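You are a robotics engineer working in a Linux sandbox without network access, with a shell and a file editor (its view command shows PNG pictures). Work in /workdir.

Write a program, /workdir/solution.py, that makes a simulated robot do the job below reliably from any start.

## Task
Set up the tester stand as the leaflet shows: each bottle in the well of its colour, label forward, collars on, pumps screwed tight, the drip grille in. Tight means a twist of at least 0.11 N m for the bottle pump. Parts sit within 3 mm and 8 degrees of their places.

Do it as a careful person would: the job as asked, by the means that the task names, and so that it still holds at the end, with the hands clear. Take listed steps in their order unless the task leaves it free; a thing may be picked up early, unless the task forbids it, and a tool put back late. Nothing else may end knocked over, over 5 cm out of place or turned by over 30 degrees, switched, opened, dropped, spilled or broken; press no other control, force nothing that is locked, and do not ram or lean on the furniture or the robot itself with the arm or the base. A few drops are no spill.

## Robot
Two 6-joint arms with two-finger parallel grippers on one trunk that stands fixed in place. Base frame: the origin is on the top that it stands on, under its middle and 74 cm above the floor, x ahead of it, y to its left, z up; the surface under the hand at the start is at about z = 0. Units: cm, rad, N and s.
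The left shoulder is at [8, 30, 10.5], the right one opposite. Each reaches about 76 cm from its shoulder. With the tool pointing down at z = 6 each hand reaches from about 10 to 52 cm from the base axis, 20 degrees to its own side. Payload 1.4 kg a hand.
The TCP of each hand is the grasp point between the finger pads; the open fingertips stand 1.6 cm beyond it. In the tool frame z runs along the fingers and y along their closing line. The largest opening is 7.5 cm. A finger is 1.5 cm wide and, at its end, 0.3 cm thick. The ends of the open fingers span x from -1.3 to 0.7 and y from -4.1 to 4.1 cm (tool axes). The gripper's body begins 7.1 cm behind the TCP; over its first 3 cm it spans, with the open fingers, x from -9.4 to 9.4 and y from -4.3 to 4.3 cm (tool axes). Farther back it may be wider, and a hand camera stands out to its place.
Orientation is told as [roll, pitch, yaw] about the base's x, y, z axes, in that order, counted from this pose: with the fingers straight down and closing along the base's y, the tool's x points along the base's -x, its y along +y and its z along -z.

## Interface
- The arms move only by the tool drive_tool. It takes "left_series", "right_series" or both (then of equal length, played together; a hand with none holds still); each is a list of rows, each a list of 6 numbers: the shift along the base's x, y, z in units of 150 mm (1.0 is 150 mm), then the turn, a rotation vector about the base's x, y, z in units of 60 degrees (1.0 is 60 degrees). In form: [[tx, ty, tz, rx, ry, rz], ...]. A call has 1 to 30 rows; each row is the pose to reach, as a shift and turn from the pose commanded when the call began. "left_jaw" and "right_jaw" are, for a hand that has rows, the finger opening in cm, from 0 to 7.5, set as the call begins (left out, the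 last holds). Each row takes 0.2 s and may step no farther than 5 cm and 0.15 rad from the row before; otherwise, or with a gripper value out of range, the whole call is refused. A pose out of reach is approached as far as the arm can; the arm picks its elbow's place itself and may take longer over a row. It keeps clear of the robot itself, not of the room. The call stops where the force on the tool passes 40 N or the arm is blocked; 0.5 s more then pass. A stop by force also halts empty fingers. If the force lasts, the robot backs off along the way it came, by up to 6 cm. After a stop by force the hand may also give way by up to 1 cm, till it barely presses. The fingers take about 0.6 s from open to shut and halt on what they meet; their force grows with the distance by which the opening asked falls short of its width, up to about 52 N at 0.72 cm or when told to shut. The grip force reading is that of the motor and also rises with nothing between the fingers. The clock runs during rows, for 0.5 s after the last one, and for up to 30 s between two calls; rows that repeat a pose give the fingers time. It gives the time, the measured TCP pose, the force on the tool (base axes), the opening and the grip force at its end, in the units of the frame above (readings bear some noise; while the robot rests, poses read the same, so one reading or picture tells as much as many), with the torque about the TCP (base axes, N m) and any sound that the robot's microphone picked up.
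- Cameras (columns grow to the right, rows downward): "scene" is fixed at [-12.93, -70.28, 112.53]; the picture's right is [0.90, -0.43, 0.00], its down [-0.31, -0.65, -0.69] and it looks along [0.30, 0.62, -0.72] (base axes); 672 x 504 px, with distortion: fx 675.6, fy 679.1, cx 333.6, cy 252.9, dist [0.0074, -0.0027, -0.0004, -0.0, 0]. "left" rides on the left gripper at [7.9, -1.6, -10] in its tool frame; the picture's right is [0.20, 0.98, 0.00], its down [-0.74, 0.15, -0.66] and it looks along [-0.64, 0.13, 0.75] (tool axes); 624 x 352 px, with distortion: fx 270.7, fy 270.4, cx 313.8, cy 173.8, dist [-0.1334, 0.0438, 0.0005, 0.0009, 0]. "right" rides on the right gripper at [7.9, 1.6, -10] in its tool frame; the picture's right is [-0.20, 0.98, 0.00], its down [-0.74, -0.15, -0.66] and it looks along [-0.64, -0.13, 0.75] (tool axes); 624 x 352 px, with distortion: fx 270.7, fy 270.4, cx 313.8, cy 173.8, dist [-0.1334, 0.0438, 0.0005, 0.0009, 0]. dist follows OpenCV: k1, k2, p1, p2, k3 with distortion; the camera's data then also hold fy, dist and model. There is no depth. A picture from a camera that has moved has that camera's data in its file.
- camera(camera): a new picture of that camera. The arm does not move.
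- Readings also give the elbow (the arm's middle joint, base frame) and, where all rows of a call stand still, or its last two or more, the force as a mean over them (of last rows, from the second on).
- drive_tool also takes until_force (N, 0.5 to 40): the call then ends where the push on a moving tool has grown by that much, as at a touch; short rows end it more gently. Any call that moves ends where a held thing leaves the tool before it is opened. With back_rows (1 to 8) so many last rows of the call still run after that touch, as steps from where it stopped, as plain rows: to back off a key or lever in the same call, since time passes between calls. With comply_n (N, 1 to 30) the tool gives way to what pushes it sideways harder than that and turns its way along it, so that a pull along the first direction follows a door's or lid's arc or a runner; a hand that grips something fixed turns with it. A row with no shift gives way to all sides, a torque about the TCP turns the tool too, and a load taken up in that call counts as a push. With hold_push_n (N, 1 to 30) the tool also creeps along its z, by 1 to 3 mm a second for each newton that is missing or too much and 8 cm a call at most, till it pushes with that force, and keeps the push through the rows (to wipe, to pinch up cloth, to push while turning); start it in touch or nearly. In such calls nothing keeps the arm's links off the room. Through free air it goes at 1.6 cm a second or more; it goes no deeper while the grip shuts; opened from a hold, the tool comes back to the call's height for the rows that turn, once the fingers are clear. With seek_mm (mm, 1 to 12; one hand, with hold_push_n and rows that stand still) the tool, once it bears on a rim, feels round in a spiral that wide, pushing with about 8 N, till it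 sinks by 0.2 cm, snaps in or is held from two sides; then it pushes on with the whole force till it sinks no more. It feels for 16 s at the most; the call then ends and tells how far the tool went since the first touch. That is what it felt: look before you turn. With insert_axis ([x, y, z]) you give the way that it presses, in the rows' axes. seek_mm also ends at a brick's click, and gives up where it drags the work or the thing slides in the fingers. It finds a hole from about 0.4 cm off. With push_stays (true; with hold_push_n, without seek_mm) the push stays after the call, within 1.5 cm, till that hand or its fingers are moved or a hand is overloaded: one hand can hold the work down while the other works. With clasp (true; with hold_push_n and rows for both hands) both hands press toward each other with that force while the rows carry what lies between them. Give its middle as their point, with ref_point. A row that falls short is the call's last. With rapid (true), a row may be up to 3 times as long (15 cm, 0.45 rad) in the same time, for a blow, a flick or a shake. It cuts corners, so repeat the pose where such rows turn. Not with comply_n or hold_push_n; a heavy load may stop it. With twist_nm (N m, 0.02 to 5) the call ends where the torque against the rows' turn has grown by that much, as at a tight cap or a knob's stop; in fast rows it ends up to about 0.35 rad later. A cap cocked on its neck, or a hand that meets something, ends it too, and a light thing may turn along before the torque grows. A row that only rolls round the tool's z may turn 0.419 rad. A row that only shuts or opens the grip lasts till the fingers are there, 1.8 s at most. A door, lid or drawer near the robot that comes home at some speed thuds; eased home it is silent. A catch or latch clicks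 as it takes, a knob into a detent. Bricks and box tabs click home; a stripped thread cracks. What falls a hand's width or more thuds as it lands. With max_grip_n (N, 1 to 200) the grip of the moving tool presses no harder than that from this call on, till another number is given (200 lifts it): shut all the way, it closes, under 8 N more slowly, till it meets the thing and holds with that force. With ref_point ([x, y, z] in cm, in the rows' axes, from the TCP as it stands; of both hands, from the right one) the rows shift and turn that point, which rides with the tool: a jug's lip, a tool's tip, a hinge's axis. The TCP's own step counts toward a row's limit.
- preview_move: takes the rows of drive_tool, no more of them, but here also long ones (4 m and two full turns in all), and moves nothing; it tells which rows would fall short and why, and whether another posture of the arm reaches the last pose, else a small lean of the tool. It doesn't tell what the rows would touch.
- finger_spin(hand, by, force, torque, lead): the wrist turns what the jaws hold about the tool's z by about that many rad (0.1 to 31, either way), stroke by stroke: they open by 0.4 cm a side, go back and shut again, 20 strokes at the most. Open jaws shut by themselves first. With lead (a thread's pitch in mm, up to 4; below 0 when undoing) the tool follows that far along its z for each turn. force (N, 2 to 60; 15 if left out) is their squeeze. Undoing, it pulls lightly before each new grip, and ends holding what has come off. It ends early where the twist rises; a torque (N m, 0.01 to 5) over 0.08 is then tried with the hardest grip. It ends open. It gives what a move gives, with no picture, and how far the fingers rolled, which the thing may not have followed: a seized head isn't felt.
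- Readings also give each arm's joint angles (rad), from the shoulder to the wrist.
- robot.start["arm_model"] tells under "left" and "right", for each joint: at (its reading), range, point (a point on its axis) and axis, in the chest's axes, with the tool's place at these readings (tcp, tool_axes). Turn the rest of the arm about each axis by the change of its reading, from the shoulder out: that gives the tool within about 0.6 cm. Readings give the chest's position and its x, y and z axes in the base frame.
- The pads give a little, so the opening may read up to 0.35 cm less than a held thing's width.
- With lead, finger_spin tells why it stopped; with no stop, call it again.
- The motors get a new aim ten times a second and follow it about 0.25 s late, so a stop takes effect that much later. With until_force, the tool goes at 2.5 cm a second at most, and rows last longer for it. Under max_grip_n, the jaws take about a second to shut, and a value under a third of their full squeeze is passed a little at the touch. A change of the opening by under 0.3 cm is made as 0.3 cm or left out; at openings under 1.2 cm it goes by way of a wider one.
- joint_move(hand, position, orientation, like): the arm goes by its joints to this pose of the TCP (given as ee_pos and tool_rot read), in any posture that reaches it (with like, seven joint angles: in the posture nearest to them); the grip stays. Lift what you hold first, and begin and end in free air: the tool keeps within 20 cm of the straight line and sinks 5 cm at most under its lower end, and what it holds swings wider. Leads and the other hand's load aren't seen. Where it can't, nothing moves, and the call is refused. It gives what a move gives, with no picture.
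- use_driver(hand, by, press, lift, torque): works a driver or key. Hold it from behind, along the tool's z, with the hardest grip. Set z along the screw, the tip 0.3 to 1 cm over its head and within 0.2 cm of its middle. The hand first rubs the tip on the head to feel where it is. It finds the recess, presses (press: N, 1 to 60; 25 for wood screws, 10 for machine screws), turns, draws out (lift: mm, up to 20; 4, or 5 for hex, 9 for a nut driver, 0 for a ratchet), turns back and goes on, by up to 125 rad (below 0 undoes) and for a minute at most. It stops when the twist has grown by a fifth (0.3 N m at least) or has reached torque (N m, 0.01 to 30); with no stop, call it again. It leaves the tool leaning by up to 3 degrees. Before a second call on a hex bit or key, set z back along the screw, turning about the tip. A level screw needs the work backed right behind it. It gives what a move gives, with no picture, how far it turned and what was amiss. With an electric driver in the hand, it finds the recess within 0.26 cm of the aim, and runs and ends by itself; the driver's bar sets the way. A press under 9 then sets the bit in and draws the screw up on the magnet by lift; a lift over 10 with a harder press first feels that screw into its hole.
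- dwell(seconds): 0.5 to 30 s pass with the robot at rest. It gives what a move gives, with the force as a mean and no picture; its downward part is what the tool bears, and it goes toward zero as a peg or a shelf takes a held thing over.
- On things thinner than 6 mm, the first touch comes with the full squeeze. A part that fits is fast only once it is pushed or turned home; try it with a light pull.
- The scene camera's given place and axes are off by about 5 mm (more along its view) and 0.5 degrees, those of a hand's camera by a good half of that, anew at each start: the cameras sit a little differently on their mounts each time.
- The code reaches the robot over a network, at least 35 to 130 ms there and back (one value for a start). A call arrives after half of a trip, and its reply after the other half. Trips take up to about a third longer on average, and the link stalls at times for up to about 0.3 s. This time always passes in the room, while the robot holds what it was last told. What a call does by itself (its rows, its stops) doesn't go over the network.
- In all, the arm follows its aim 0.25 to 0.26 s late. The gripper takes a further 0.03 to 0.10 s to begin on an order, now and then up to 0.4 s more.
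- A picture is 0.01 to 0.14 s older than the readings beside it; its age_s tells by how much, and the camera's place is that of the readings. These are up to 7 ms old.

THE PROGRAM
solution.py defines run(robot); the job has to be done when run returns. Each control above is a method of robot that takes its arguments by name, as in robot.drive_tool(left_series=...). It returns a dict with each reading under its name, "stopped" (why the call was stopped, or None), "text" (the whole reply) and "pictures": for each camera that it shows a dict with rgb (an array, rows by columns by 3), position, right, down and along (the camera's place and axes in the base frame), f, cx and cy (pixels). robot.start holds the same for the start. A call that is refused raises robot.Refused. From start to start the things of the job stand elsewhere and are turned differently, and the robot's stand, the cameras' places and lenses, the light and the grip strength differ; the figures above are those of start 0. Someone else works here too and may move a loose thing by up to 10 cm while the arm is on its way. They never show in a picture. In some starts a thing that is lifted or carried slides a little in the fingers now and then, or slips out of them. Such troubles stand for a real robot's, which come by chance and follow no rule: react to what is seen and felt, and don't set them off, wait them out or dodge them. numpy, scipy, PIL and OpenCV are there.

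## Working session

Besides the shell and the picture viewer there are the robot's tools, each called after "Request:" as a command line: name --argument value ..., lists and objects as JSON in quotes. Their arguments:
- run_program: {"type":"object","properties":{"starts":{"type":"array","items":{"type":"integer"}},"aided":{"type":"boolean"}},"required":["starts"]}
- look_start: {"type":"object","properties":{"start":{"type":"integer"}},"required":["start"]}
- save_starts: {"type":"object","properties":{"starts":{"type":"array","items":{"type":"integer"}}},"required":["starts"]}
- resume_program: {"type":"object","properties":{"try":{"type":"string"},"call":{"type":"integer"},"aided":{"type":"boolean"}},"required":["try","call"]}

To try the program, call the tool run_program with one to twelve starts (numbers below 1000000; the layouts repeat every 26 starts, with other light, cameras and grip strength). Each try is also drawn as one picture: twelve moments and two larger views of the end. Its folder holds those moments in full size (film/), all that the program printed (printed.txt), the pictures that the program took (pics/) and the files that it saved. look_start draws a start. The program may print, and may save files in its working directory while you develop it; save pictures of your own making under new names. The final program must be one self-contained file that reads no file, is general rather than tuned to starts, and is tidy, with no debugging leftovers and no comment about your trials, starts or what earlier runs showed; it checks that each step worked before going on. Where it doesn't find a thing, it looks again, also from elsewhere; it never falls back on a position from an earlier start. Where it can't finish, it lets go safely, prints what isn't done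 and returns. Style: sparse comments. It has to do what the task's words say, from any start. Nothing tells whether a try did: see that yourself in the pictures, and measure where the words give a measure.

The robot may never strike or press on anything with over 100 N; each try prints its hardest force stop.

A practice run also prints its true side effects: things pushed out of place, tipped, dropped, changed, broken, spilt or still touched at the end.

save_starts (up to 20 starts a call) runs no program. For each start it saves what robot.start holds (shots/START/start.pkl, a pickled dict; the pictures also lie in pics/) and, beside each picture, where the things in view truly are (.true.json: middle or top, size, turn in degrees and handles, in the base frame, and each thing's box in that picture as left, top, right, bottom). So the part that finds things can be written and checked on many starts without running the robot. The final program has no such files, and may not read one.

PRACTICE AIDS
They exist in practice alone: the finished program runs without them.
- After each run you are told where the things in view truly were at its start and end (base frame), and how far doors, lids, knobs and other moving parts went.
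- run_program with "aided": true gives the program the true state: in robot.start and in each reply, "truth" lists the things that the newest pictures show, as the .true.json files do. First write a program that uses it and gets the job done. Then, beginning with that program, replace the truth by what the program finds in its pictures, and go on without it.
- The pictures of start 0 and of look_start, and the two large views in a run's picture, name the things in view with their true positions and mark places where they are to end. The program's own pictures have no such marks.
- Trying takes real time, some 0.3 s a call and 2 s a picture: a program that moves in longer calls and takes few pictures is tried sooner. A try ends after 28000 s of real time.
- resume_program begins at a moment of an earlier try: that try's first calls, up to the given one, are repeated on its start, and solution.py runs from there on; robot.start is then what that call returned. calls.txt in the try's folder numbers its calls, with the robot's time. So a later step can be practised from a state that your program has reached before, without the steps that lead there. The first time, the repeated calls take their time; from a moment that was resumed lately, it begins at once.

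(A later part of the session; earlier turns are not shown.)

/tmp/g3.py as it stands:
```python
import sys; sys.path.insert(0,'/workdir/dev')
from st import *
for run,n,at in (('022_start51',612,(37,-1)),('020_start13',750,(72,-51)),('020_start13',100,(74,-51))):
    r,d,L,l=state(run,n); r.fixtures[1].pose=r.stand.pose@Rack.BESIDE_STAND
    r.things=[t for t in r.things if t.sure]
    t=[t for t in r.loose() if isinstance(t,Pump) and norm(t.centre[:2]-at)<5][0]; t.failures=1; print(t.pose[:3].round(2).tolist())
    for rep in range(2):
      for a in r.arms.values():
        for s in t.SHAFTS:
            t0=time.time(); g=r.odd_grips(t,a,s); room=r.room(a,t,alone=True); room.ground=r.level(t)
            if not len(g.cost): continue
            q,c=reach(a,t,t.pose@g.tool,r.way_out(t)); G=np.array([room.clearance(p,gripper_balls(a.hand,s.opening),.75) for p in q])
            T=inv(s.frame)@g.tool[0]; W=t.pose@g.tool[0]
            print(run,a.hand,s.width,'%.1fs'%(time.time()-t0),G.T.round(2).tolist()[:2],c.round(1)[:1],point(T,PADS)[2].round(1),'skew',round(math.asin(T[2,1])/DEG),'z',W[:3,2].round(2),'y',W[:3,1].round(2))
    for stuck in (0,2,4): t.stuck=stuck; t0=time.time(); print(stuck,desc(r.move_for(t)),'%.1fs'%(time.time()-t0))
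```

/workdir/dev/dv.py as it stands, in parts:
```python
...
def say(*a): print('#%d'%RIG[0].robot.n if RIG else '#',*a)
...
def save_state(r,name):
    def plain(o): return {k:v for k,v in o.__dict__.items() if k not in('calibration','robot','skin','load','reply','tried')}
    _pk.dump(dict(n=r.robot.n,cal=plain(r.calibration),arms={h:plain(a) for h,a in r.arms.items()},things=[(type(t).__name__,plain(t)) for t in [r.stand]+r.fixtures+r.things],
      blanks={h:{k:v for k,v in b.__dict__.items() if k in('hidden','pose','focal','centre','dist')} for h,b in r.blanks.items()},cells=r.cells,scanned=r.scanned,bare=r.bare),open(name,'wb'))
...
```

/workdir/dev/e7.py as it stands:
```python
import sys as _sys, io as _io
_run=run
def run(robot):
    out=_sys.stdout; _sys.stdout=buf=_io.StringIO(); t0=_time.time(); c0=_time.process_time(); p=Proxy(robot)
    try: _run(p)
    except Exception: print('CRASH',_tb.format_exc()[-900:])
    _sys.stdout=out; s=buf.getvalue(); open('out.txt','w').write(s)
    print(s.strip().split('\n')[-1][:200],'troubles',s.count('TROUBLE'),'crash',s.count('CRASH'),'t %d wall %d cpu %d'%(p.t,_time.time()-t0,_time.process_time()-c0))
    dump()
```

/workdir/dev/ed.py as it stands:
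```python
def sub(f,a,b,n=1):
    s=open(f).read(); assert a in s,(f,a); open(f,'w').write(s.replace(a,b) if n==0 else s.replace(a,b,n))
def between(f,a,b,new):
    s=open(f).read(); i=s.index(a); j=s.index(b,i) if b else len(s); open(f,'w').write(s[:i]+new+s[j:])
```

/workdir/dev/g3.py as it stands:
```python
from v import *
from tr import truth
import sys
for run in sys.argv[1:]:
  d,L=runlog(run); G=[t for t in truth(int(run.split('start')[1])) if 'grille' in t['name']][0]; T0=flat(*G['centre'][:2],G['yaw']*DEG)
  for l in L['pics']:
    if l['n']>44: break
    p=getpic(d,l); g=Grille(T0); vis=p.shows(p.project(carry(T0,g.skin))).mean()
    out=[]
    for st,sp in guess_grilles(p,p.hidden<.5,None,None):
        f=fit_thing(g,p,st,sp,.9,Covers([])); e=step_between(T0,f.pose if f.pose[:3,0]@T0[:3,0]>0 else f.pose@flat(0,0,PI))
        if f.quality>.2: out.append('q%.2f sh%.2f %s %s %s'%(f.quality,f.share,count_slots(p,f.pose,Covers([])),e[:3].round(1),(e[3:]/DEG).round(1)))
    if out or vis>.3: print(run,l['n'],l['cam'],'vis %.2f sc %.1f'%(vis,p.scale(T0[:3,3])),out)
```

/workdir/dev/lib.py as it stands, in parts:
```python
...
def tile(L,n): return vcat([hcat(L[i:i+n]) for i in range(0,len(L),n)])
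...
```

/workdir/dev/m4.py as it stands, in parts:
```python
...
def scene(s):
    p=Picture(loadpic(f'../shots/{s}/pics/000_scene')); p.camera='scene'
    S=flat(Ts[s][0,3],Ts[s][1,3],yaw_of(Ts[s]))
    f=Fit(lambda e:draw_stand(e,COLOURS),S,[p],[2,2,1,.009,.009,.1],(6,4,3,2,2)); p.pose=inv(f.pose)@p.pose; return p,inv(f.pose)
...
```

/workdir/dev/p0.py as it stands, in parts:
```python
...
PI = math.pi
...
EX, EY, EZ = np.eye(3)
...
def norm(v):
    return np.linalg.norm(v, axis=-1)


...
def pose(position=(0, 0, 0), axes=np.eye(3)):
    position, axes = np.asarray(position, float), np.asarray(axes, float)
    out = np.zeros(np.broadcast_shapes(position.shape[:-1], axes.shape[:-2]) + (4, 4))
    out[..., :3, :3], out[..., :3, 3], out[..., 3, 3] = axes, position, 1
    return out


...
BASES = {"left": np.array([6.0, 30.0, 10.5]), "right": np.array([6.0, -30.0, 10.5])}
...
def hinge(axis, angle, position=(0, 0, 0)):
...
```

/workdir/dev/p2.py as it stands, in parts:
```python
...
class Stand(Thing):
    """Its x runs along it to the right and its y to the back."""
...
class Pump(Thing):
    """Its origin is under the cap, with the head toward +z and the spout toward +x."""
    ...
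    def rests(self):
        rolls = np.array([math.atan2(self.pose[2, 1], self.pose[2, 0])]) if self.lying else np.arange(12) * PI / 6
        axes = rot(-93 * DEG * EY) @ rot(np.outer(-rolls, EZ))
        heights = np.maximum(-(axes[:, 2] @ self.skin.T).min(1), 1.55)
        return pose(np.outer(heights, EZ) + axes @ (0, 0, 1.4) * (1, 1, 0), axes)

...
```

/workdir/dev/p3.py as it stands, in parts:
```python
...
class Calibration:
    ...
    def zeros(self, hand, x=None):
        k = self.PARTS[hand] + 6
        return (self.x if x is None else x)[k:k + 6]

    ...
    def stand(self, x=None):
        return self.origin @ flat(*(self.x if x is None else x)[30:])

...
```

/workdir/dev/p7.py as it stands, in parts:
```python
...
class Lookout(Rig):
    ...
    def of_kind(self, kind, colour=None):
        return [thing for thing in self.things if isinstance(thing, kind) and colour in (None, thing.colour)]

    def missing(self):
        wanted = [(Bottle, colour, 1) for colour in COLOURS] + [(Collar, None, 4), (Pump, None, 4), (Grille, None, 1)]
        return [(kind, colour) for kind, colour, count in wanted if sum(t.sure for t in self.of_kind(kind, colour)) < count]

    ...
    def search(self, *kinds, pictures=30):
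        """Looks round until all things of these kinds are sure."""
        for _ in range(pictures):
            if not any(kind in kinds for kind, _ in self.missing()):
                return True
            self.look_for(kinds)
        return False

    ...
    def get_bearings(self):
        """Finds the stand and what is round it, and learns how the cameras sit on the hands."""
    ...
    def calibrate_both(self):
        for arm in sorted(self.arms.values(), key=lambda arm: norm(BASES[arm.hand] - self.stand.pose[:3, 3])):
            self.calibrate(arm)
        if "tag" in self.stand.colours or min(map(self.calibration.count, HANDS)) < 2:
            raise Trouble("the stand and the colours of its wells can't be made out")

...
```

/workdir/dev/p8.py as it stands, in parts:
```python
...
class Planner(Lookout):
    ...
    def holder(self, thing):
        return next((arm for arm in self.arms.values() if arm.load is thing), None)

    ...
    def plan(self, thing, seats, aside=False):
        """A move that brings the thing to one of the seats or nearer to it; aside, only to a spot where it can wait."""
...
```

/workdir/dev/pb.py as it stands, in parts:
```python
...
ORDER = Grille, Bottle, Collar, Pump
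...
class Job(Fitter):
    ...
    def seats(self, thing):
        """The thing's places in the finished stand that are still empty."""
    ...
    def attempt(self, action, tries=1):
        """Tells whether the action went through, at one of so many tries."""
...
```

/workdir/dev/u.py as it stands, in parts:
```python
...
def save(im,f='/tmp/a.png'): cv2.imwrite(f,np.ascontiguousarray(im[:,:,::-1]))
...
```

```bash
cd /workdir/dev; cat > /tmp/e.py <<'E'
from ed import *
sub('p2.py','''        rolls = np.array([math.atan2(self.pose[2, 1], self.pose[2, 0])]) if self.lying else np.arange(12) * PI / 6
''','''        turns = np.arange(12) if not self.lying else np.arange(-2, 3) if self.stuck else np.zeros(1)
        rolls = math.atan2(self.pose[2, 1], self.pose[2, 0]) + turns * PI / 6
''')
E
PYTHONPATH=. python /tmp/e.py; python /tmp/g3.py | grep -v "start"; cat > e9.py <<'E'
def _run(robot):
    job=Job(robot); job.get_bearings(); job.calibrate_both(); job.attempt(lambda: job.search(*ORDER), 3); save_state(job,'s0.pkl')
    job.due=lambda: Pump
    job.seats=lambda t: job.stand.pose@hinge(2,np.arange(24)*PI/12,Stand.WELLS[0]+Pump.REST*EZ)
    mf=job.move_for
    far=lambda t: isinstance(t,Pump) and norm(t.centre-BASES['right'])>64
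    job.move_for=lambda t: job.plan(t,job.seats(t),aside=True) if (far(t) or job.holder(t)) else None
    job.in_the_way=lambda t: []
    for k in range(22):
        job.attempt(job.step)
        say('STATE',[(t.pose[:3,3].round(1),t.sure,t.stuck,t.failures) for t in job.of_kind(Pump) if far(t)],[(x['centre'],x['yaw']) for x in robot.truth or [] if 'pump' in x['name'] and x['centre'][0]>60])
        if not job.missing() and not any(far(t) for t in job.of_kind(Pump)) and not any(a.load for a in job.arms.values()): say('GOT IT'); break
E
cat e7.py e9.py > e10.py; sed -i 's/^_run=run$//' e10.py; ./mk.sh dv.py e10.py
```

```text
[[-0.71, 0.58, -0.39, 37.35], [-0.23, 0.33, 0.91, -1.23], [0.66, 0.74, -0.1, 1.56]]
0 pump right cost 19.3 lean -8 open 2.0 spot [ 37. -16.] 5.3s
2 pump left cost 19.3 lean -9 open 2.0 spot [ 25. -18.] 4.9s
4 pump right cost 19.2 lean -5 open 2.0 spot [ 35. -18.] 5.3s
[[0.06, -0.05, -1.0, 72.54], [-0.97, -0.24, -0.05, -51.04], [-0.24, 0.97, -0.07, 1.63]]
0 None 3.1s
2 None 3.0s
4 pump right cost 23.5 lean 12 open 2.0 spot [-36.  11.] 3.3s
[[-0.36, 0.15, -0.92, 75.01], [0.33, -0.9, -0.27, -50.53], [-0.88, -0.4, 0.27, 0.92]]
0 None 2.6s
2 None 2.5s
4 None 2.5s
```

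Request:
run_program --starts '[13,39]' --aided true

```text
start 13: the program ran to its end; ended at 336 s after 123 calls; force stops 0; side effects: none; picture: runs/023_start13/film.png
truly, at the start (base frame, cm): blue tester bottle middle [15.1, 18.5, 5.7], turned -103.0 degrees; tester collar middle [12.4, 8.6, 0.5], turned 168.0 degrees; orange tester bottle middle [27.2, -5.0, 5.7], turned 94.0 degrees; tester collar middle [41.2, 7.1, 0.5], turned -138.0 degrees; green tester bottle middle [20.9, -0.3, 5.7], turned 174.0 degrees; tester collar middle [46.4, -5.1, 0.5], turned -24.0 degrees; pink tester bottle middle [34.8, 17.0, 5.7], turned -167.0 degrees; tester collar middle [32.4, -34.7, 0.5], turned 123.0 degrees; drip grille middle [15.3, -23.6, 0.7], turned 133.0 degrees; bottle pump middle [37.7, -39.4, 1.5], turned 65.0 degrees; bottle pump middle [54.4, 1.1, 2.2], turned -139.0 degrees; bottle pump middle [46.9, -30.7, 1.5], turned 25.0 degrees; sealed cotton pads carton middle [29.0, 46.0, 4.5], turned -44.0 degrees; leaflet middle [64.0, 5.3, 13.3], turned -49.0 degrees
truly, at the end (base frame, cm): blue tester bottle middle [15.1, 18.5, 5.7], turned -103.0 degrees; tester collar middle [12.4, 8.6, 0.5], turned 168.0 degrees; orange tester bottle middle [27.2, -5.0, 5.7], turned 94.0 degrees; tester collar middle [41.2, 7.1, 0.5], turned -138.0 degrees; green tester bottle middle [20.9, -0.3, 5.7], turned 174.0 degrees; tester collar middle [46.4, -5.1, 0.5], turned -24.0 degrees; pink tester bottle middle [34.8, 17.0, 5.7], turned -167.0 degrees; tester collar middle [32.4, -34.7, 0.5], turned 123.0 degrees; drip grille middle [15.3, -23.6, 0.7], turned 133.0 degrees; bottle pump middle [37.7, -39.4, 1.5], turned 65.0 degrees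; bottle pump middle [54.4, 1.1, 2.2], turned -139.0 degrees; bottle pump middle [43.1, -48.1, 1.6], turned 81.0 degrees; bottle pump middle [46.9, -30.7, 1.5], turned 25.0 degrees; small mirror middle [-15.8, 58.9, 4.7], turned -65.0 degrees; sealed cotton pads carton middle [29.0, 46.0, 4.5], turned -44.0 degrees; grooved post middle [-21.9, 67.2, 5.2], turned -53.0 degrees
#123 GOT IT troubles 11 crash 1 t 336 wall 296 cpu 87

start 39: the program ran to its end; ended at 37 s after 15 calls; force stops 0; side effects: none; picture: runs/023_start39/film.png
truly, at the start (base frame, cm): blue tester bottle middle [15.1, 18.5, 5.7], turned -103.0 degrees; tester collar middle [12.4, 8.6, 0.5], turned 168.0 degrees; orange tester bottle middle [27.2, -5.0, 5.7], turned 94.0 degrees; tester collar middle [41.2, 7.1, 0.5], turned -138.0 degrees; green tester bottle middle [20.9, -0.3, 5.7], turned 174.0 degrees; tester collar middle [46.4, -5.1, 0.5], turned -24.0 degrees; pink tester bottle middle [34.8, 17.0, 5.7], turned -167.0 degrees; tester collar middle [32.4, -34.7, 0.5], turned 123.0 degrees; drip grille middle [15.3, -23.6, 0.7], turned 133.0 degrees; bottle pump middle [37.7, -39.4, 1.5], turned 65.0 degrees; bottle pump middle [54.4, 1.1, 2.2], turned -139.0 degrees; bottle pump middle [46.9, -30.7, 1.5], turned 25.0 degrees; sealed cotton pads carton middle [29.0, 46.0, 4.5], turned -44.0 degrees; leaflet middle [64.0, 5.3, 13.3], turned -49.0 degrees
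truly, at the end (base frame, cm): blue tester bottle middle [15.1, 18.5, 5.7], turned -103.0 degrees; tester collar middle [12.4, 8.6, 0.5], turned 168.0 degrees; orange tester bottle middle [27.2, -5.0, 5.7], turned 94.0 degrees; tester collar middle [41.2, 7.1, 0.5], turned -138.0 degrees; green tester bottle middle [20.9, -0.3, 5.7], turned 174.0 degrees; tester collar middle [46.4, -5.1, 0.5], turned -24.0 degrees; pink tester bottle middle [34.8, 17.0, 5.7], turned -167.0 degrees; tester collar middle [32.4, -34.7, 0.5], turned 123.0 degrees; drip grille middle [15.3, -23.6, 0.7], turned 133.0 degrees; bottle pump middle [37.7, -39.4, 1.5], turned 65.0 degrees; bottle pump middle [54.4, 1.1, 2.2], turned -139.0 degrees; bottle pump middle [46.9, -30.7, 1.5], turned 25.0 degrees; sealed cotton pads carton middle [29.0, 46.0, 4.5], turned -44.0 degrees; leaflet middle [64.0, 5.3, 13.3], turned -49.0 degrees
<run_path>.Trouble: the stand is not in sight troubles 0 crash 1 t 37 wall 30 cpu 2
```

```bash
cd /workdir/dev; cut -c1-230 ../runs/023_start13/out.txt | grep -v "^no pump\|^the " | tail -70; ls ../runs/023_start39/pics; python - <<'E'
from lib import *
F=sorted(glob.glob('/workdir/runs/023_start39/pics/*scene.png')); save(tile([np.array(Image.open(f).convert('RGB')) for f in F],3))
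E
```

```text
#26   doubt collar [46. -5.  1.]
#56   doubt green bottle [21.  3.  1.]
#84 TROUBLE no pump can be taken 
#84 STATE [(array([ 73. , -50. ,   1.7]), True, 1, 1)] []
#84 TROUBLE no pump can be taken 
#84 STATE [(array([ 73. , -50. ,   1.7]), True, 2, 2)] []
#84   doubt pump [ 38. -41.   2.]
#84   doubt pump [ 46. -33.   2.]
#84   doubt pump [ 73. -50.   2.]
#84   doubt pump [55. -1.  2.]
min() iterable argument is empty
#100 TROUBLE min() iterable argument is empty CRASH last):
  File "solution.py", line 2750, in attempt
    action()
    ~~~~~~^^
  File "solution.py", line 2696, in step
    self.look_again()
    ~~~~~~~~~~~~~~~^^
  File "solution.py", line 2716, in look_again
    if (kind, colour) in self.missing() and self.confirm(thing):
                                            ~~~~~~~~~~~~^^^^^^^
  File "solution.py", line 2640, in confirm
    bottle = self.bottle_under(thing.pose) if isinstance(thing, (Collar, Pump)) else None
             ~~~~~~~~~~~~~~~~~^^^^^^^^^^^^
  File "solution.py", line 2569, in bottle_under
    return min(self.seated(Bottle), key=lambda bottle: norm((bottle.pose - place)[:2, 3]))
ValueError: min() iterable argument is empty

#100 STATE [(array([ 72.8, -50. ,   1.8]), True, 3, 3)] [([75.0, -49.7, 1.5], -96.0)]
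#104 PICK pump right cost 29.0 lean 10 open 2.0 spot [ 25. -26.] [ 73. -50.   2.] t 294
#116   load False q 0.80 (0.00 0.00 0.00|0.0 0.0 0.0)
#116   held w 1.03 q 0.80 (-0.08 -0.35 0.26|-40.4 -0.1 10.0)
#116 STATE [(array([ 70.1, -48.9,   2. ]), True, 3, 3)] []
there is no place for the pump as it is held
#116 TROUBLE there is no place for the pump as it is held 
#116 STATE [(array([ 70.1, -48.9,   2. ]), True, 3, 4)] []
there is no place for the pump as it is held
#116 TROUBLE there is no place for the pump as it is held 
#116 STATE [(array([ 70.1, -48.9,   2. ]), True, 3, 5)] []
there is no place for the pump as it is held
#116 TROUBLE there is no place for the pump as it is held 
#116 STATE [(array([ 70.1, -48.9,   2. ]), True, 3, 6)] []
there is no place for the pump as it is held
#116 TROUBLE there is no place for the pump as it is held 
#116 STATE [(array([ 70.1, -48.9,   2. ]), True, 3, 7)] []
there is no place for the pump as it is held
#116 TROUBLE there is no place for the pump as it is held 
#116 STATE [(array([ 70.1, -48.9,   2. ]), True, 3, 8)] []
there is no place for the pump as it is held
#116 TROUBLE there is no place for the pump as it is held 
#116 STATE [(array([ 70.1, -48.9,   2. ]), True, 3, 9)] []
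#116 PUT pump right cost 9.5 lean 14 open 3.4 spot [ 26. -18.] t 313
#117 TROUBLE the right arm was stopped: stopped in row 7 (right hand): the held thing left the tool; the commanded pose is  
#117   doubt pump [ 46. -52.   2.]
#119 STATE [] []
#123 TROUBLE no pump can be taken 
#123 STATE [] []
#123 GOT IT
000_left.json
000_left.png
000_right.json
000_right.png
000_scene.json
000_scene.png
004_scene.json
004_scene.png
008_scene.json
008_scene.png
012_scene.json
012_scene.png
016_scene.json
016_scene.png
020_scene.json
020_scene.pngTraceback (most recent call last):
  File "<stdin>", line 2, in <module>
NameError: name 'Image' is not defined. Did you mean: 'ndimage'?
```

View /tmp/a.png

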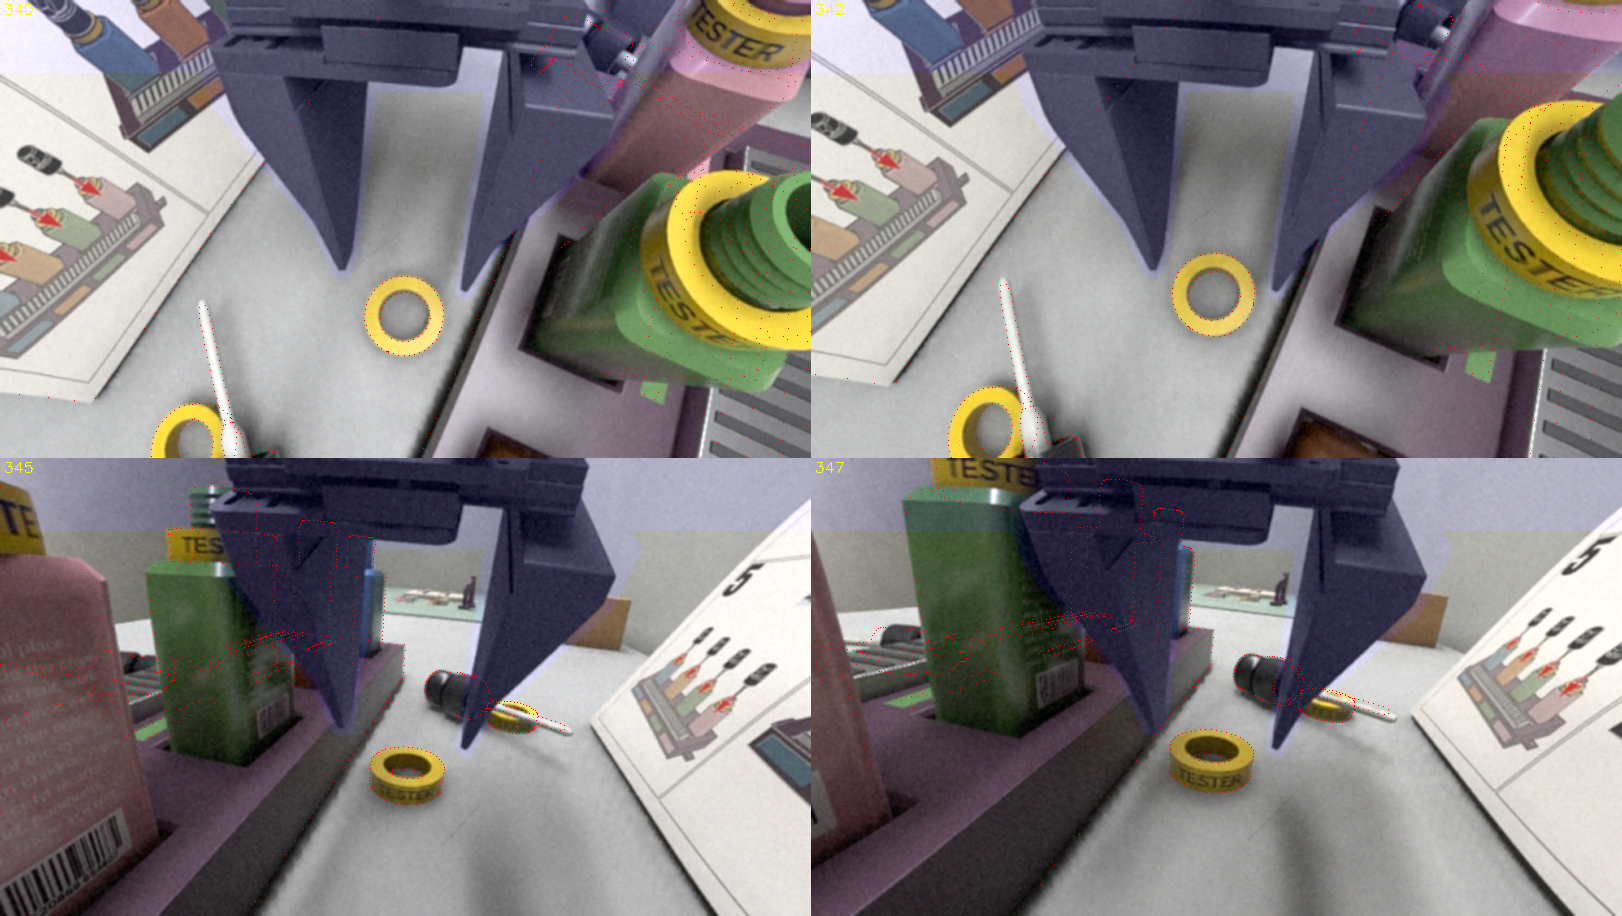

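```bash
cd /workdir/dev; python - <<'E'
from lib import *
F=sorted(glob.glob('/workdir/runs/023_start39/pics/*scene.png')); save(tile([cv2.imread(f)[...,::-1] for f in F],3))
E
cp /tmp/a.png /tmp/b.png; python v.py 023_start13 1.2 106 108 116 119; grep -n "def guess_stands" -A32 p5.py; grep -n "PAINTS\|def mask" -A12 p1.py | head -90
```

```text
43:def guess_stands(picture):
44-    """The stand's likeliest places, by its purple top and its row of tags."""
45-    xs, ys, offsets = np.arange(-5, 80, 0.5), np.arange(-70, 70, 0.5), np.arange(-19, 19.1, 0.5)
46-    uv = picture.project(grid(xs, ys, [Stand.TOP])).reshape(len(xs), len(ys), 2)
47-    purple, tags = sample(picture.mask("purple"), uv), sample(picture.mask("tag"), uv)
48-    top = np.where(picture.shows(uv), np.maximum(purple, tags) - 0.4, 0).astype(np.float32)
49-    found = []
50-    for yaw in np.arange(-177, 0, 3) * DEG:
51-        x, y = (grid(offsets, offsets) @ rot(EZ * yaw)[:2, :2]).T.reshape(2, len(offsets), -1)
52-        inside = (np.abs(x) < Stand.LENGTH) & (np.abs(y) < Stand.DEPTH)
53-        tag = inside & (np.abs(x % 8.2 - 4.1) < 2.3) & (np.abs(y - Stand.TAGS[0, 1]) < 0.5)
54-        score = cv2.filter2D(top, -1, 1.0 * inside) + cv2.filter2D(tags, -1, 6.0 * tag - 0.7 * inside)
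55-        i, j = np.unravel_index(score.argmax(), score.shape)
56-        found.append((score[i, j], flat(xs[i], ys[j], yaw)))
57-    return [place for _, place in sorted(found, key=lambda item: -item[0])[:3]]
58-
59-
60-def guess_bottles(picture, free, colour, floors):
61-    """Patches of the colour, each as a bottle that stands and as one that lies or leans."""
62-    turn, slope, level = grid(np.arange(24) * PI / 12, np.array([-15, 0, 15, 35, 55]) * DEG, [0, Stand.TOP]).T
63-    axes = rot(np.outer(turn, EZ)) @ rot(np.outer(PI / 2 - slope, EX))
64-    inner = np.r_[grid([-1.6, 1.6], [-1.2, 1.2], [0.4, 2, 5, 8.3]), grid([0], [0], [9.5, 10.2, 11, 11])]
65-    paint = cv2.morphologyEx(picture.mask("any " + colour), cv2.MORPH_CLOSE, np.ones((5, 5)))
66-    for uv in blobs(picture, colour, free, 5.5, (4, 90)):
67-        yield [flat(*picture.on_level(uv, z)[0, :2], yaw) for z in (5, 3, 7.5) for yaw in np.arange(3) * PI / 3], Bottle.SPREAD
68-        middles = picture.on_level(np.tile(uv, (len(turn), 1)), 2 + 4 * np.abs(np.sin(slope)) + level)
69-        places = pose(middles, axes) @ pose(-4.8 * EZ)
70-        scores = sample(paint, picture.project(carry(places, inner))).mean(1) - 0.15 * np.abs(slope) - 0.02 * level
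71-        yield [places[k] @ flat(0, 0, yaw) for k in np.argsort(-scores)[:7] for yaw in (0, PI / 2)], (2, 2, 1.2, 0.2, 0.2, 0.2)
72-
73-
74-def guess_collars(picture, free, colour, floors):
75-    for uv in blobs(picture, "yellow", free, 0.5, (0.6, 30)):
6:PAINTS = {"purple": (44, 17, 0.13, 0.05), "pink": (10, 16, 0.13, 0.4), "orange": (-61, 12, 0.42, 0.3),
7-          "yellow": (-82, 9, 0.36, 0.35), "green": (-128, 18, 0.26, 0.2), "blue": (150, 18, 0.22, 0.2)}
8-COLOURS = ("blue", "orange", "green", "pink")
9-
10-
11-def ramp(x, width):
12-    return np.clip(0.5 + x / width, 0, 1)
13-
14-
15-def sample(image, uv, outside=0.0):
16-    uv = np.asarray(uv, np.float32)
17-    flat_uv = uv.reshape(-1, 2)
18-    count = len(flat_uv)
--
114:    def mask(self, paint):
115-        """How surely each pixel has this paint, from 0 to 1."""
116-        if paint not in self.masks:
117-            self.masks[paint] = self.classify(paint).astype(np.float32)
118-        return self.masks[paint]
119-
120-    def classify(self, paint):
121-        hue, saturation = self.tint(0.012) if paint.startswith("any") else self.chroma
122:        if paint.split()[-1] in PAINTS:
123:            middle, spread, least, dimmest = PAINTS[paint.split()[-1]]
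124-            off = np.abs((hue - middle + 180) % 360 - 180)
125-            pure = ramp(spread - off, 8) * ramp(saturation - least, 0.6 * least)
126-            if paint.startswith("any"):
127-                return 0.5 * pure + 0.5 * ramp(spread + 6 - off, 12) * ramp(saturation - 0.45 * least - 0.008 / (self.light + 0.01), 0.4 * least)
128-            return pure * ramp(self.rgb.max(2) - dimmest, 0.5 * dimmest)
129-        if paint == "tag":
130-            return np.max([self.mask(c) for c in COLOURS], 0) * ramp(self.light - 0.5, 0.2)
131-        if paint == "black":
132-            return ramp(0.5 - self.light, 0.3) * ramp(0.22 - saturation, 0.14)
133-        if paint == "ink":
134-            return np.maximum(-1.5 * np.log(self.light + 0.05) - 0.25, 0) * ramp(0.25 - saturation, 0.14)
135-        if paint == "dark":
```

View /tmp/b.png

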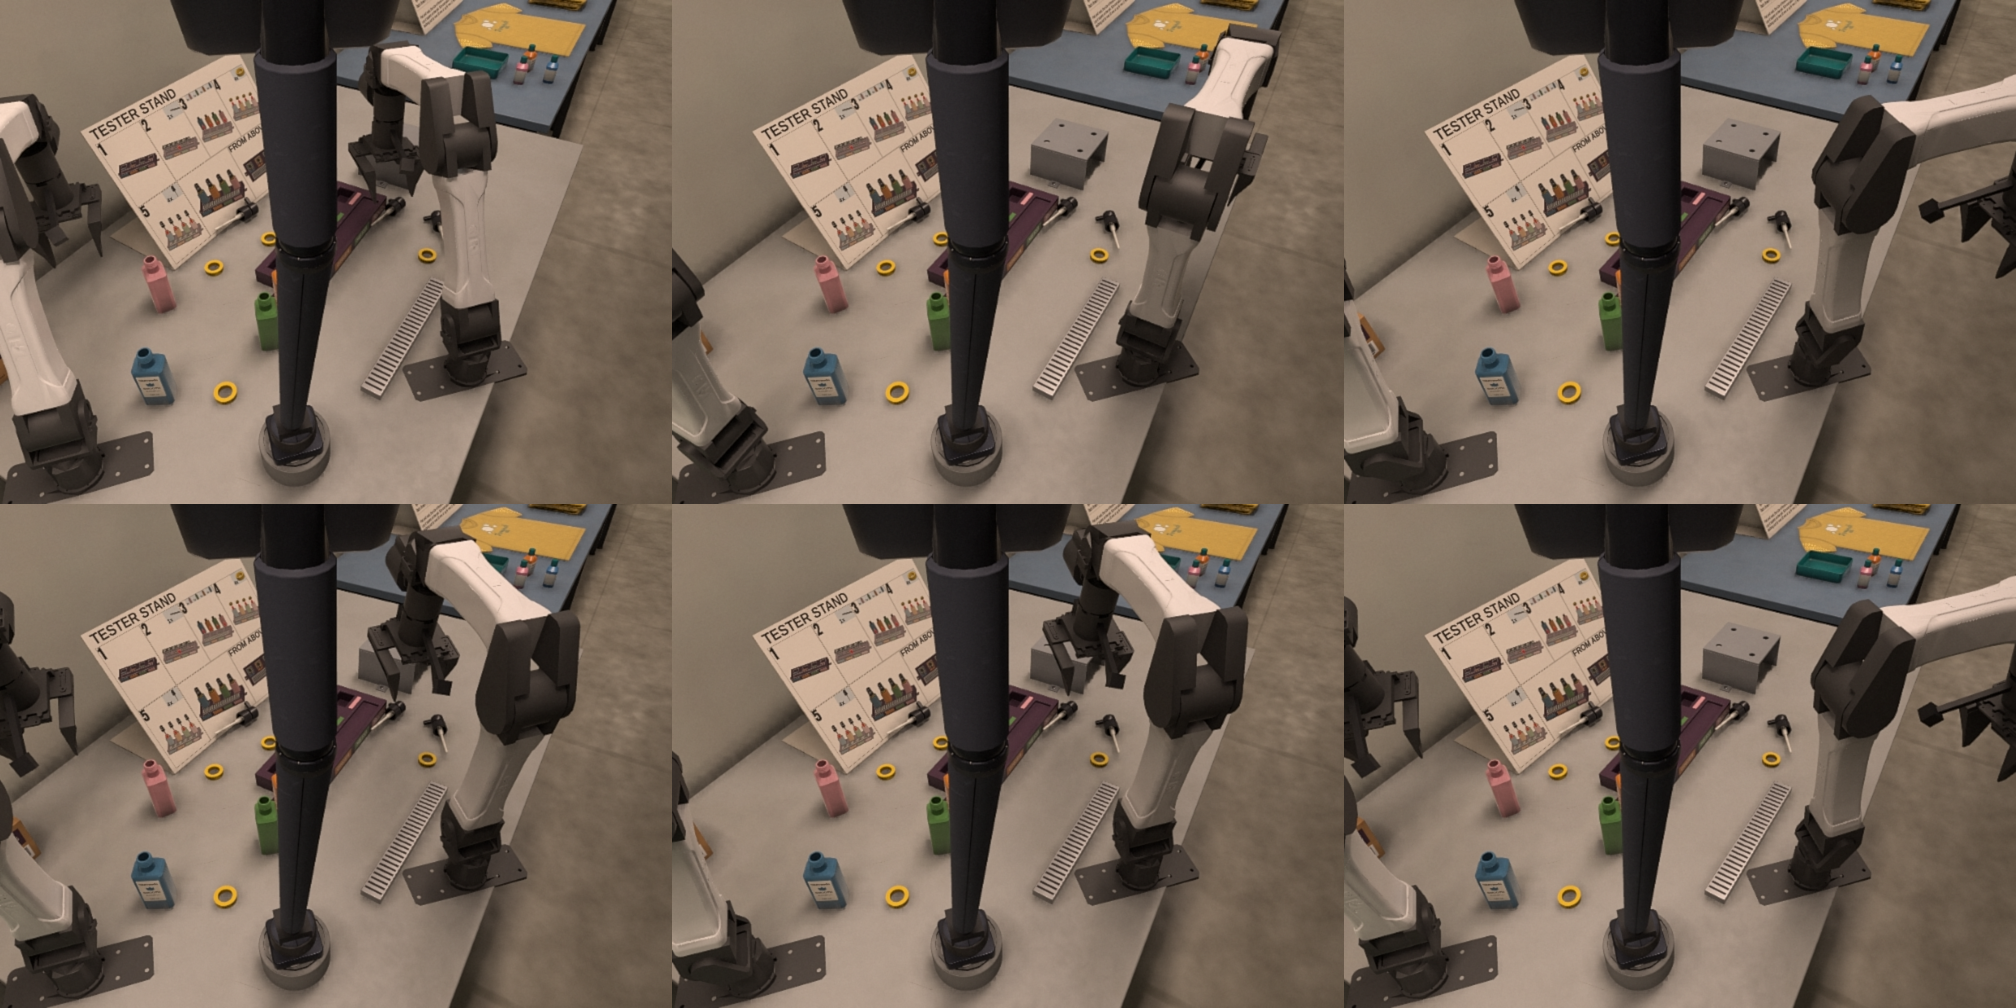

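View /tmp/a.png

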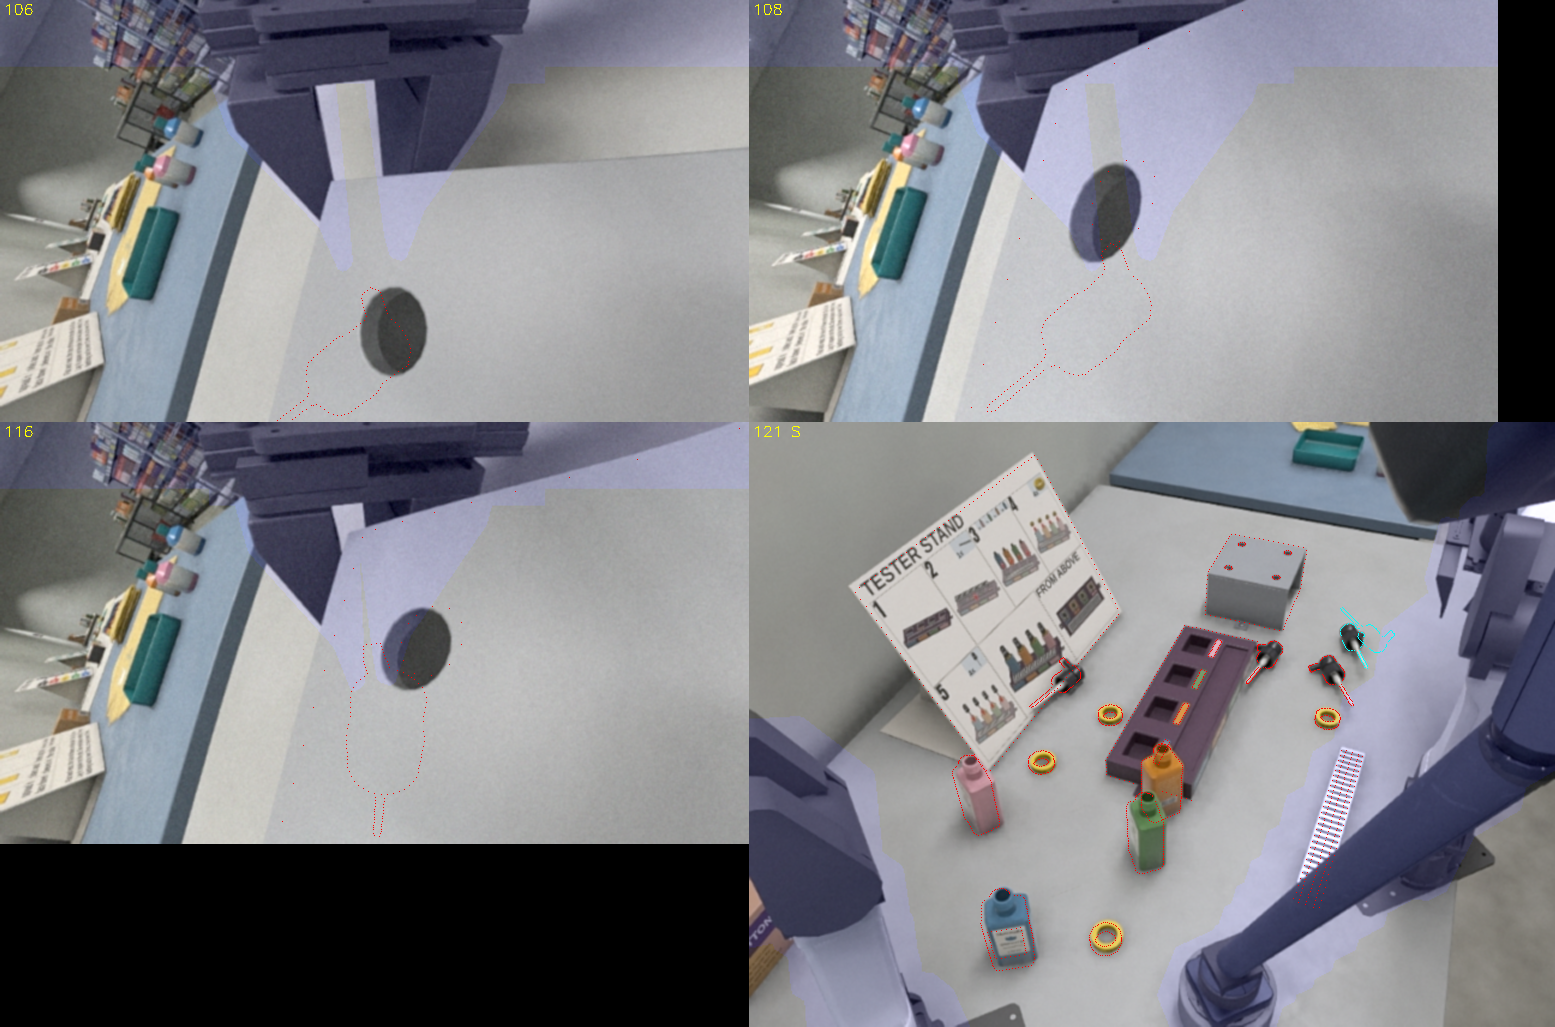

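Request:
save_starts --starts '[1000,1001,1002,1003,1004,1005,1006,1007,1008,1009,1010,1011,1012,1013,1014,1015,1016,1017,1018,1019]'

```text
shots/1000: start.pkl, pics/000_scene.true.json, pics/000_right.true.json, pics/000_left.true.json
shots/1001: start.pkl, pics/000_scene.true.json, pics/000_right.true.json, pics/000_left.true.json
shots/1002: start.pkl, pics/000_scene.true.json, pics/000_right.true.json, pics/000_left.true.json
shots/1003: start.pkl, pics/000_scene.true.json, pics/000_right.true.json, pics/000_left.true.json
shots/1004: start.pkl, pics/000_scene.true.json, pics/000_right.true.json, pics/000_left.true.json
shots/1005: start.pkl, pics/000_scene.true.json, pics/000_right.true.json, pics/000_left.true.json
shots/1006: start.pkl, pics/000_scene.true.json, pics/000_right.true.json, pics/000_left.true.json
shots/1007: start.pkl, pics/000_scene.true.json, pics/000_right.true.json, pics/000_left.true.json
shots/1008: start.pkl, pics/000_scene.true.json, pics/000_right.true.json, pics/000_left.true.json
shots/1009: start.pkl, pics/000_scene.true.json, pics/000_right.true.json, pics/000_left.true.json
shots/1010: start.pkl, pics/000_scene.true.json, pics/000_right.true.json, pics/000_left.true.json
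shots/1011: start.pkl, pics/000_scene.true.json, pics/000_right.true.json, pics/000_left.true.json
shots/1012: start.pkl, pics/000_scene.true.json, pics/000_right.true.json, pics/000_left.true.json
shots/1013: start.pkl, pics/000_scene.true.json, pics/000_right.true.json, pics/000_left.true.json
shots/1014: start.pkl, pics/000_scene.true.json, pics/000_right.true.json, pics/000_left.true.json
shots/1015: start.pkl, pics/000_scene.true.json, pics/000_right.true.json, pics/000_left.true.json
shots/1016: start.pkl, pics/000_scene.true.json, pics/000_right.true.json, pics/000_left.true.json
shots/1017: start.pkl, pics/000_scene.true.json, pics/000_right.true.json, pics/000_left.true.json
shots/1018: start.pkl, pics/000_scene.true.json, pics/000_right.true.json, pics/000_left.true.json
shots/1019: start.pkl, pics/000_scene.true.json, pics/000_right.true.json, pics/000_left.true.json
```

Request:
save_starts --starts '[1020,1021,1022,1023,1024,1025,1026,1027,1028,1029,1030,1031,1032,1033,1034,1035,1036,1037,1038,1039]'

```text
shots/1020: start.pkl, pics/000_scene.true.json, pics/000_right.true.json, pics/000_left.true.json
shots/1021: start.pkl, pics/000_scene.true.json, pics/000_right.true.json, pics/000_left.true.json
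shots/1022: start.pkl, pics/000_scene.true.json, pics/000_right.true.json, pics/000_left.true.json
shots/1023: start.pkl, pics/000_scene.true.json, pics/000_right.true.json, pics/000_left.true.json
shots/1024: start.pkl, pics/000_scene.true.json, pics/000_right.true.json, pics/000_left.true.json
shots/1025: start.pkl, pics/000_scene.true.json, pics/000_right.true.json, pics/000_left.true.json
shots/1026: start.pkl, pics/000_scene.true.json, pics/000_right.true.json, pics/000_left.true.json
shots/1027: start.pkl, pics/000_scene.true.json, pics/000_right.true.json, pics/000_left.true.json
shots/1028: start.pkl, pics/000_scene.true.json, pics/000_right.true.json, pics/000_left.true.json
shots/1029: start.pkl, pics/000_scene.true.json, pics/000_right.true.json, pics/000_left.true.json
shots/1030: start.pkl, pics/000_scene.true.json, pics/000_right.true.json, pics/000_left.true.json
shots/1031: start.pkl, pics/000_scene.true.json, pics/000_right.true.json, pics/000_left.true.json
shots/1032: start.pkl, pics/000_scene.true.json, pics/000_right.true.json, pics/000_left.true.json
shots/1033: start.pkl, pics/000_scene.true.json, pics/000_right.true.json, pics/000_left.true.json
shots/1034: start.pkl, pics/000_scene.true.json, pics/000_right.true.json, pics/000_left.true.json
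shots/1035: start.pkl, pics/000_scene.true.json, pics/000_right.true.json, pics/000_left.true.json
shots/1036: start.pkl, pics/000_scene.true.json, pics/000_right.true.json, pics/000_left.true.json
shots/1037: start.pkl, pics/000_scene.true.json, pics/000_right.true.json, pics/000_left.true.json
shots/1038: start.pkl, pics/000_scene.true.json, pics/000_right.true.json, pics/000_left.true.json
shots/1039: start.pkl, pics/000_scene.true.json, pics/000_right.true.json, pics/000_left.true.json
```

Request:
save_starts --starts '[1040,1041,1042,1043,1044,1045,1046,1047,1048,1049,1050,1051,1052,1053,1054,1055,1056,1057,1058,1059]'

```text
shots/1040: start.pkl, pics/000_scene.true.json, pics/000_right.true.json, pics/000_left.true.json
shots/1041: start.pkl, pics/000_scene.true.json, pics/000_right.true.json, pics/000_left.true.json
shots/1042: start.pkl, pics/000_scene.true.json, pics/000_right.true.json, pics/000_left.true.json
shots/1043: start.pkl, pics/000_scene.true.json, pics/000_right.true.json, pics/000_left.true.json
shots/1044: start.pkl, pics/000_scene.true.json, pics/000_right.true.json, pics/000_left.true.json
shots/1045: start.pkl, pics/000_scene.true.json, pics/000_right.true.json, pics/000_left.true.json
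shots/1046: start.pkl, pics/000_scene.true.json, pics/000_right.true.json, pics/000_left.true.json
shots/1047: start.pkl, pics/000_scene.true.json, pics/000_right.true.json, pics/000_left.true.json
shots/1048: start.pkl, pics/000_scene.true.json, pics/000_right.true.json, pics/000_left.true.json
shots/1049: start.pkl, pics/000_scene.true.json, pics/000_right.true.json, pics/000_left.true.json
shots/1050: start.pkl, pics/000_scene.true.json, pics/000_right.true.json, pics/000_left.true.json
shots/1051: start.pkl, pics/000_scene.true.json, pics/000_right.true.json, pics/000_left.true.json
shots/1052: start.pkl, pics/000_scene.true.json, pics/000_right.true.json, pics/000_left.true.json
shots/1053: start.pkl, pics/000_scene.true.json, pics/000_right.true.json, pics/000_left.true.json
shots/1054: start.pkl, pics/000_scene.true.json, pics/000_right.true.json, pics/000_left.true.json
shots/1055: start.pkl, pics/000_scene.true.json, pics/000_right.true.json, pics/000_left.true.json
shots/1056: start.pkl, pics/000_scene.true.json, pics/000_right.true.json, pics/000_left.true.json
shots/1057: start.pkl, pics/000_scene.true.json, pics/000_right.true.json, pics/000_left.true.json
shots/1058: start.pkl, pics/000_scene.true.json, pics/000_right.true.json, pics/000_left.true.json
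shots/1059: start.pkl, pics/000_scene.true.json, pics/000_right.true.json, pics/000_left.true.json
```

Request:
save_starts --starts '[1060,1061,1062,1063,1064,1065,1066,1067,1068,1069,1070,1071,1072,1073,1074,1075,1076,1077,39,51]'

```text
shots/1060: start.pkl, pics/000_scene.true.json, pics/000_right.true.json, pics/000_left.true.json
shots/1061: start.pkl, pics/000_scene.true.json, pics/000_right.true.json, pics/000_left.true.json
shots/1062: start.pkl, pics/000_scene.true.json, pics/000_right.true.json, pics/000_left.true.json
shots/1063: start.pkl, pics/000_scene.true.json, pics/000_right.true.json, pics/000_left.true.json
shots/1064: start.pkl, pics/000_scene.true.json, pics/000_right.true.json, pics/000_left.true.json
shots/1065: start.pkl, pics/000_scene.true.json, pics/000_right.true.json, pics/000_left.true.json
shots/1066: start.pkl, pics/000_scene.true.json, pics/000_right.true.json, pics/000_left.true.json
shots/1067: start.pkl, pics/000_scene.true.json, pics/000_right.true.json, pics/000_left.true.json
shots/1068: start.pkl, pics/000_scene.true.json, pics/000_right.true.json, pics/000_left.true.json
shots/1069: start.pkl, pics/000_scene.true.json, pics/000_right.true.json, pics/000_left.true.json
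shots/1070: start.pkl, pics/000_scene.true.json, pics/000_right.true.json, pics/000_left.true.json
shots/1071: start.pkl, pics/000_scene.true.json, pics/000_right.true.json, pics/000_left.true.json
shots/1072: start.pkl, pics/000_scene.true.json, pics/000_right.true.json, pics/000_left.true.json
shots/1073: start.pkl, pics/000_scene.true.json, pics/000_right.true.json, pics/000_left.true.json
shots/1074: start.pkl, pics/000_scene.true.json, pics/000_right.true.json, pics/000_left.true.json
shots/1075: start.pkl, pics/000_scene.true.json, pics/000_right.true.json, pics/000_left.true.json
shots/1076: start.pkl, pics/000_scene.true.json, pics/000_right.true.json, pics/000_left.true.json
shots/1077: start.pkl, pics/000_scene.true.json, pics/000_right.true.json, pics/000_left.true.json
shots/39: start.pkl, pics/000_scene.true.json, pics/000_right.true.json, pics/000_left.true.json
shots/51: start.pkl, pics/000_scene.true.json, pics/000_right.true.json, pics/000_left.true.json
```

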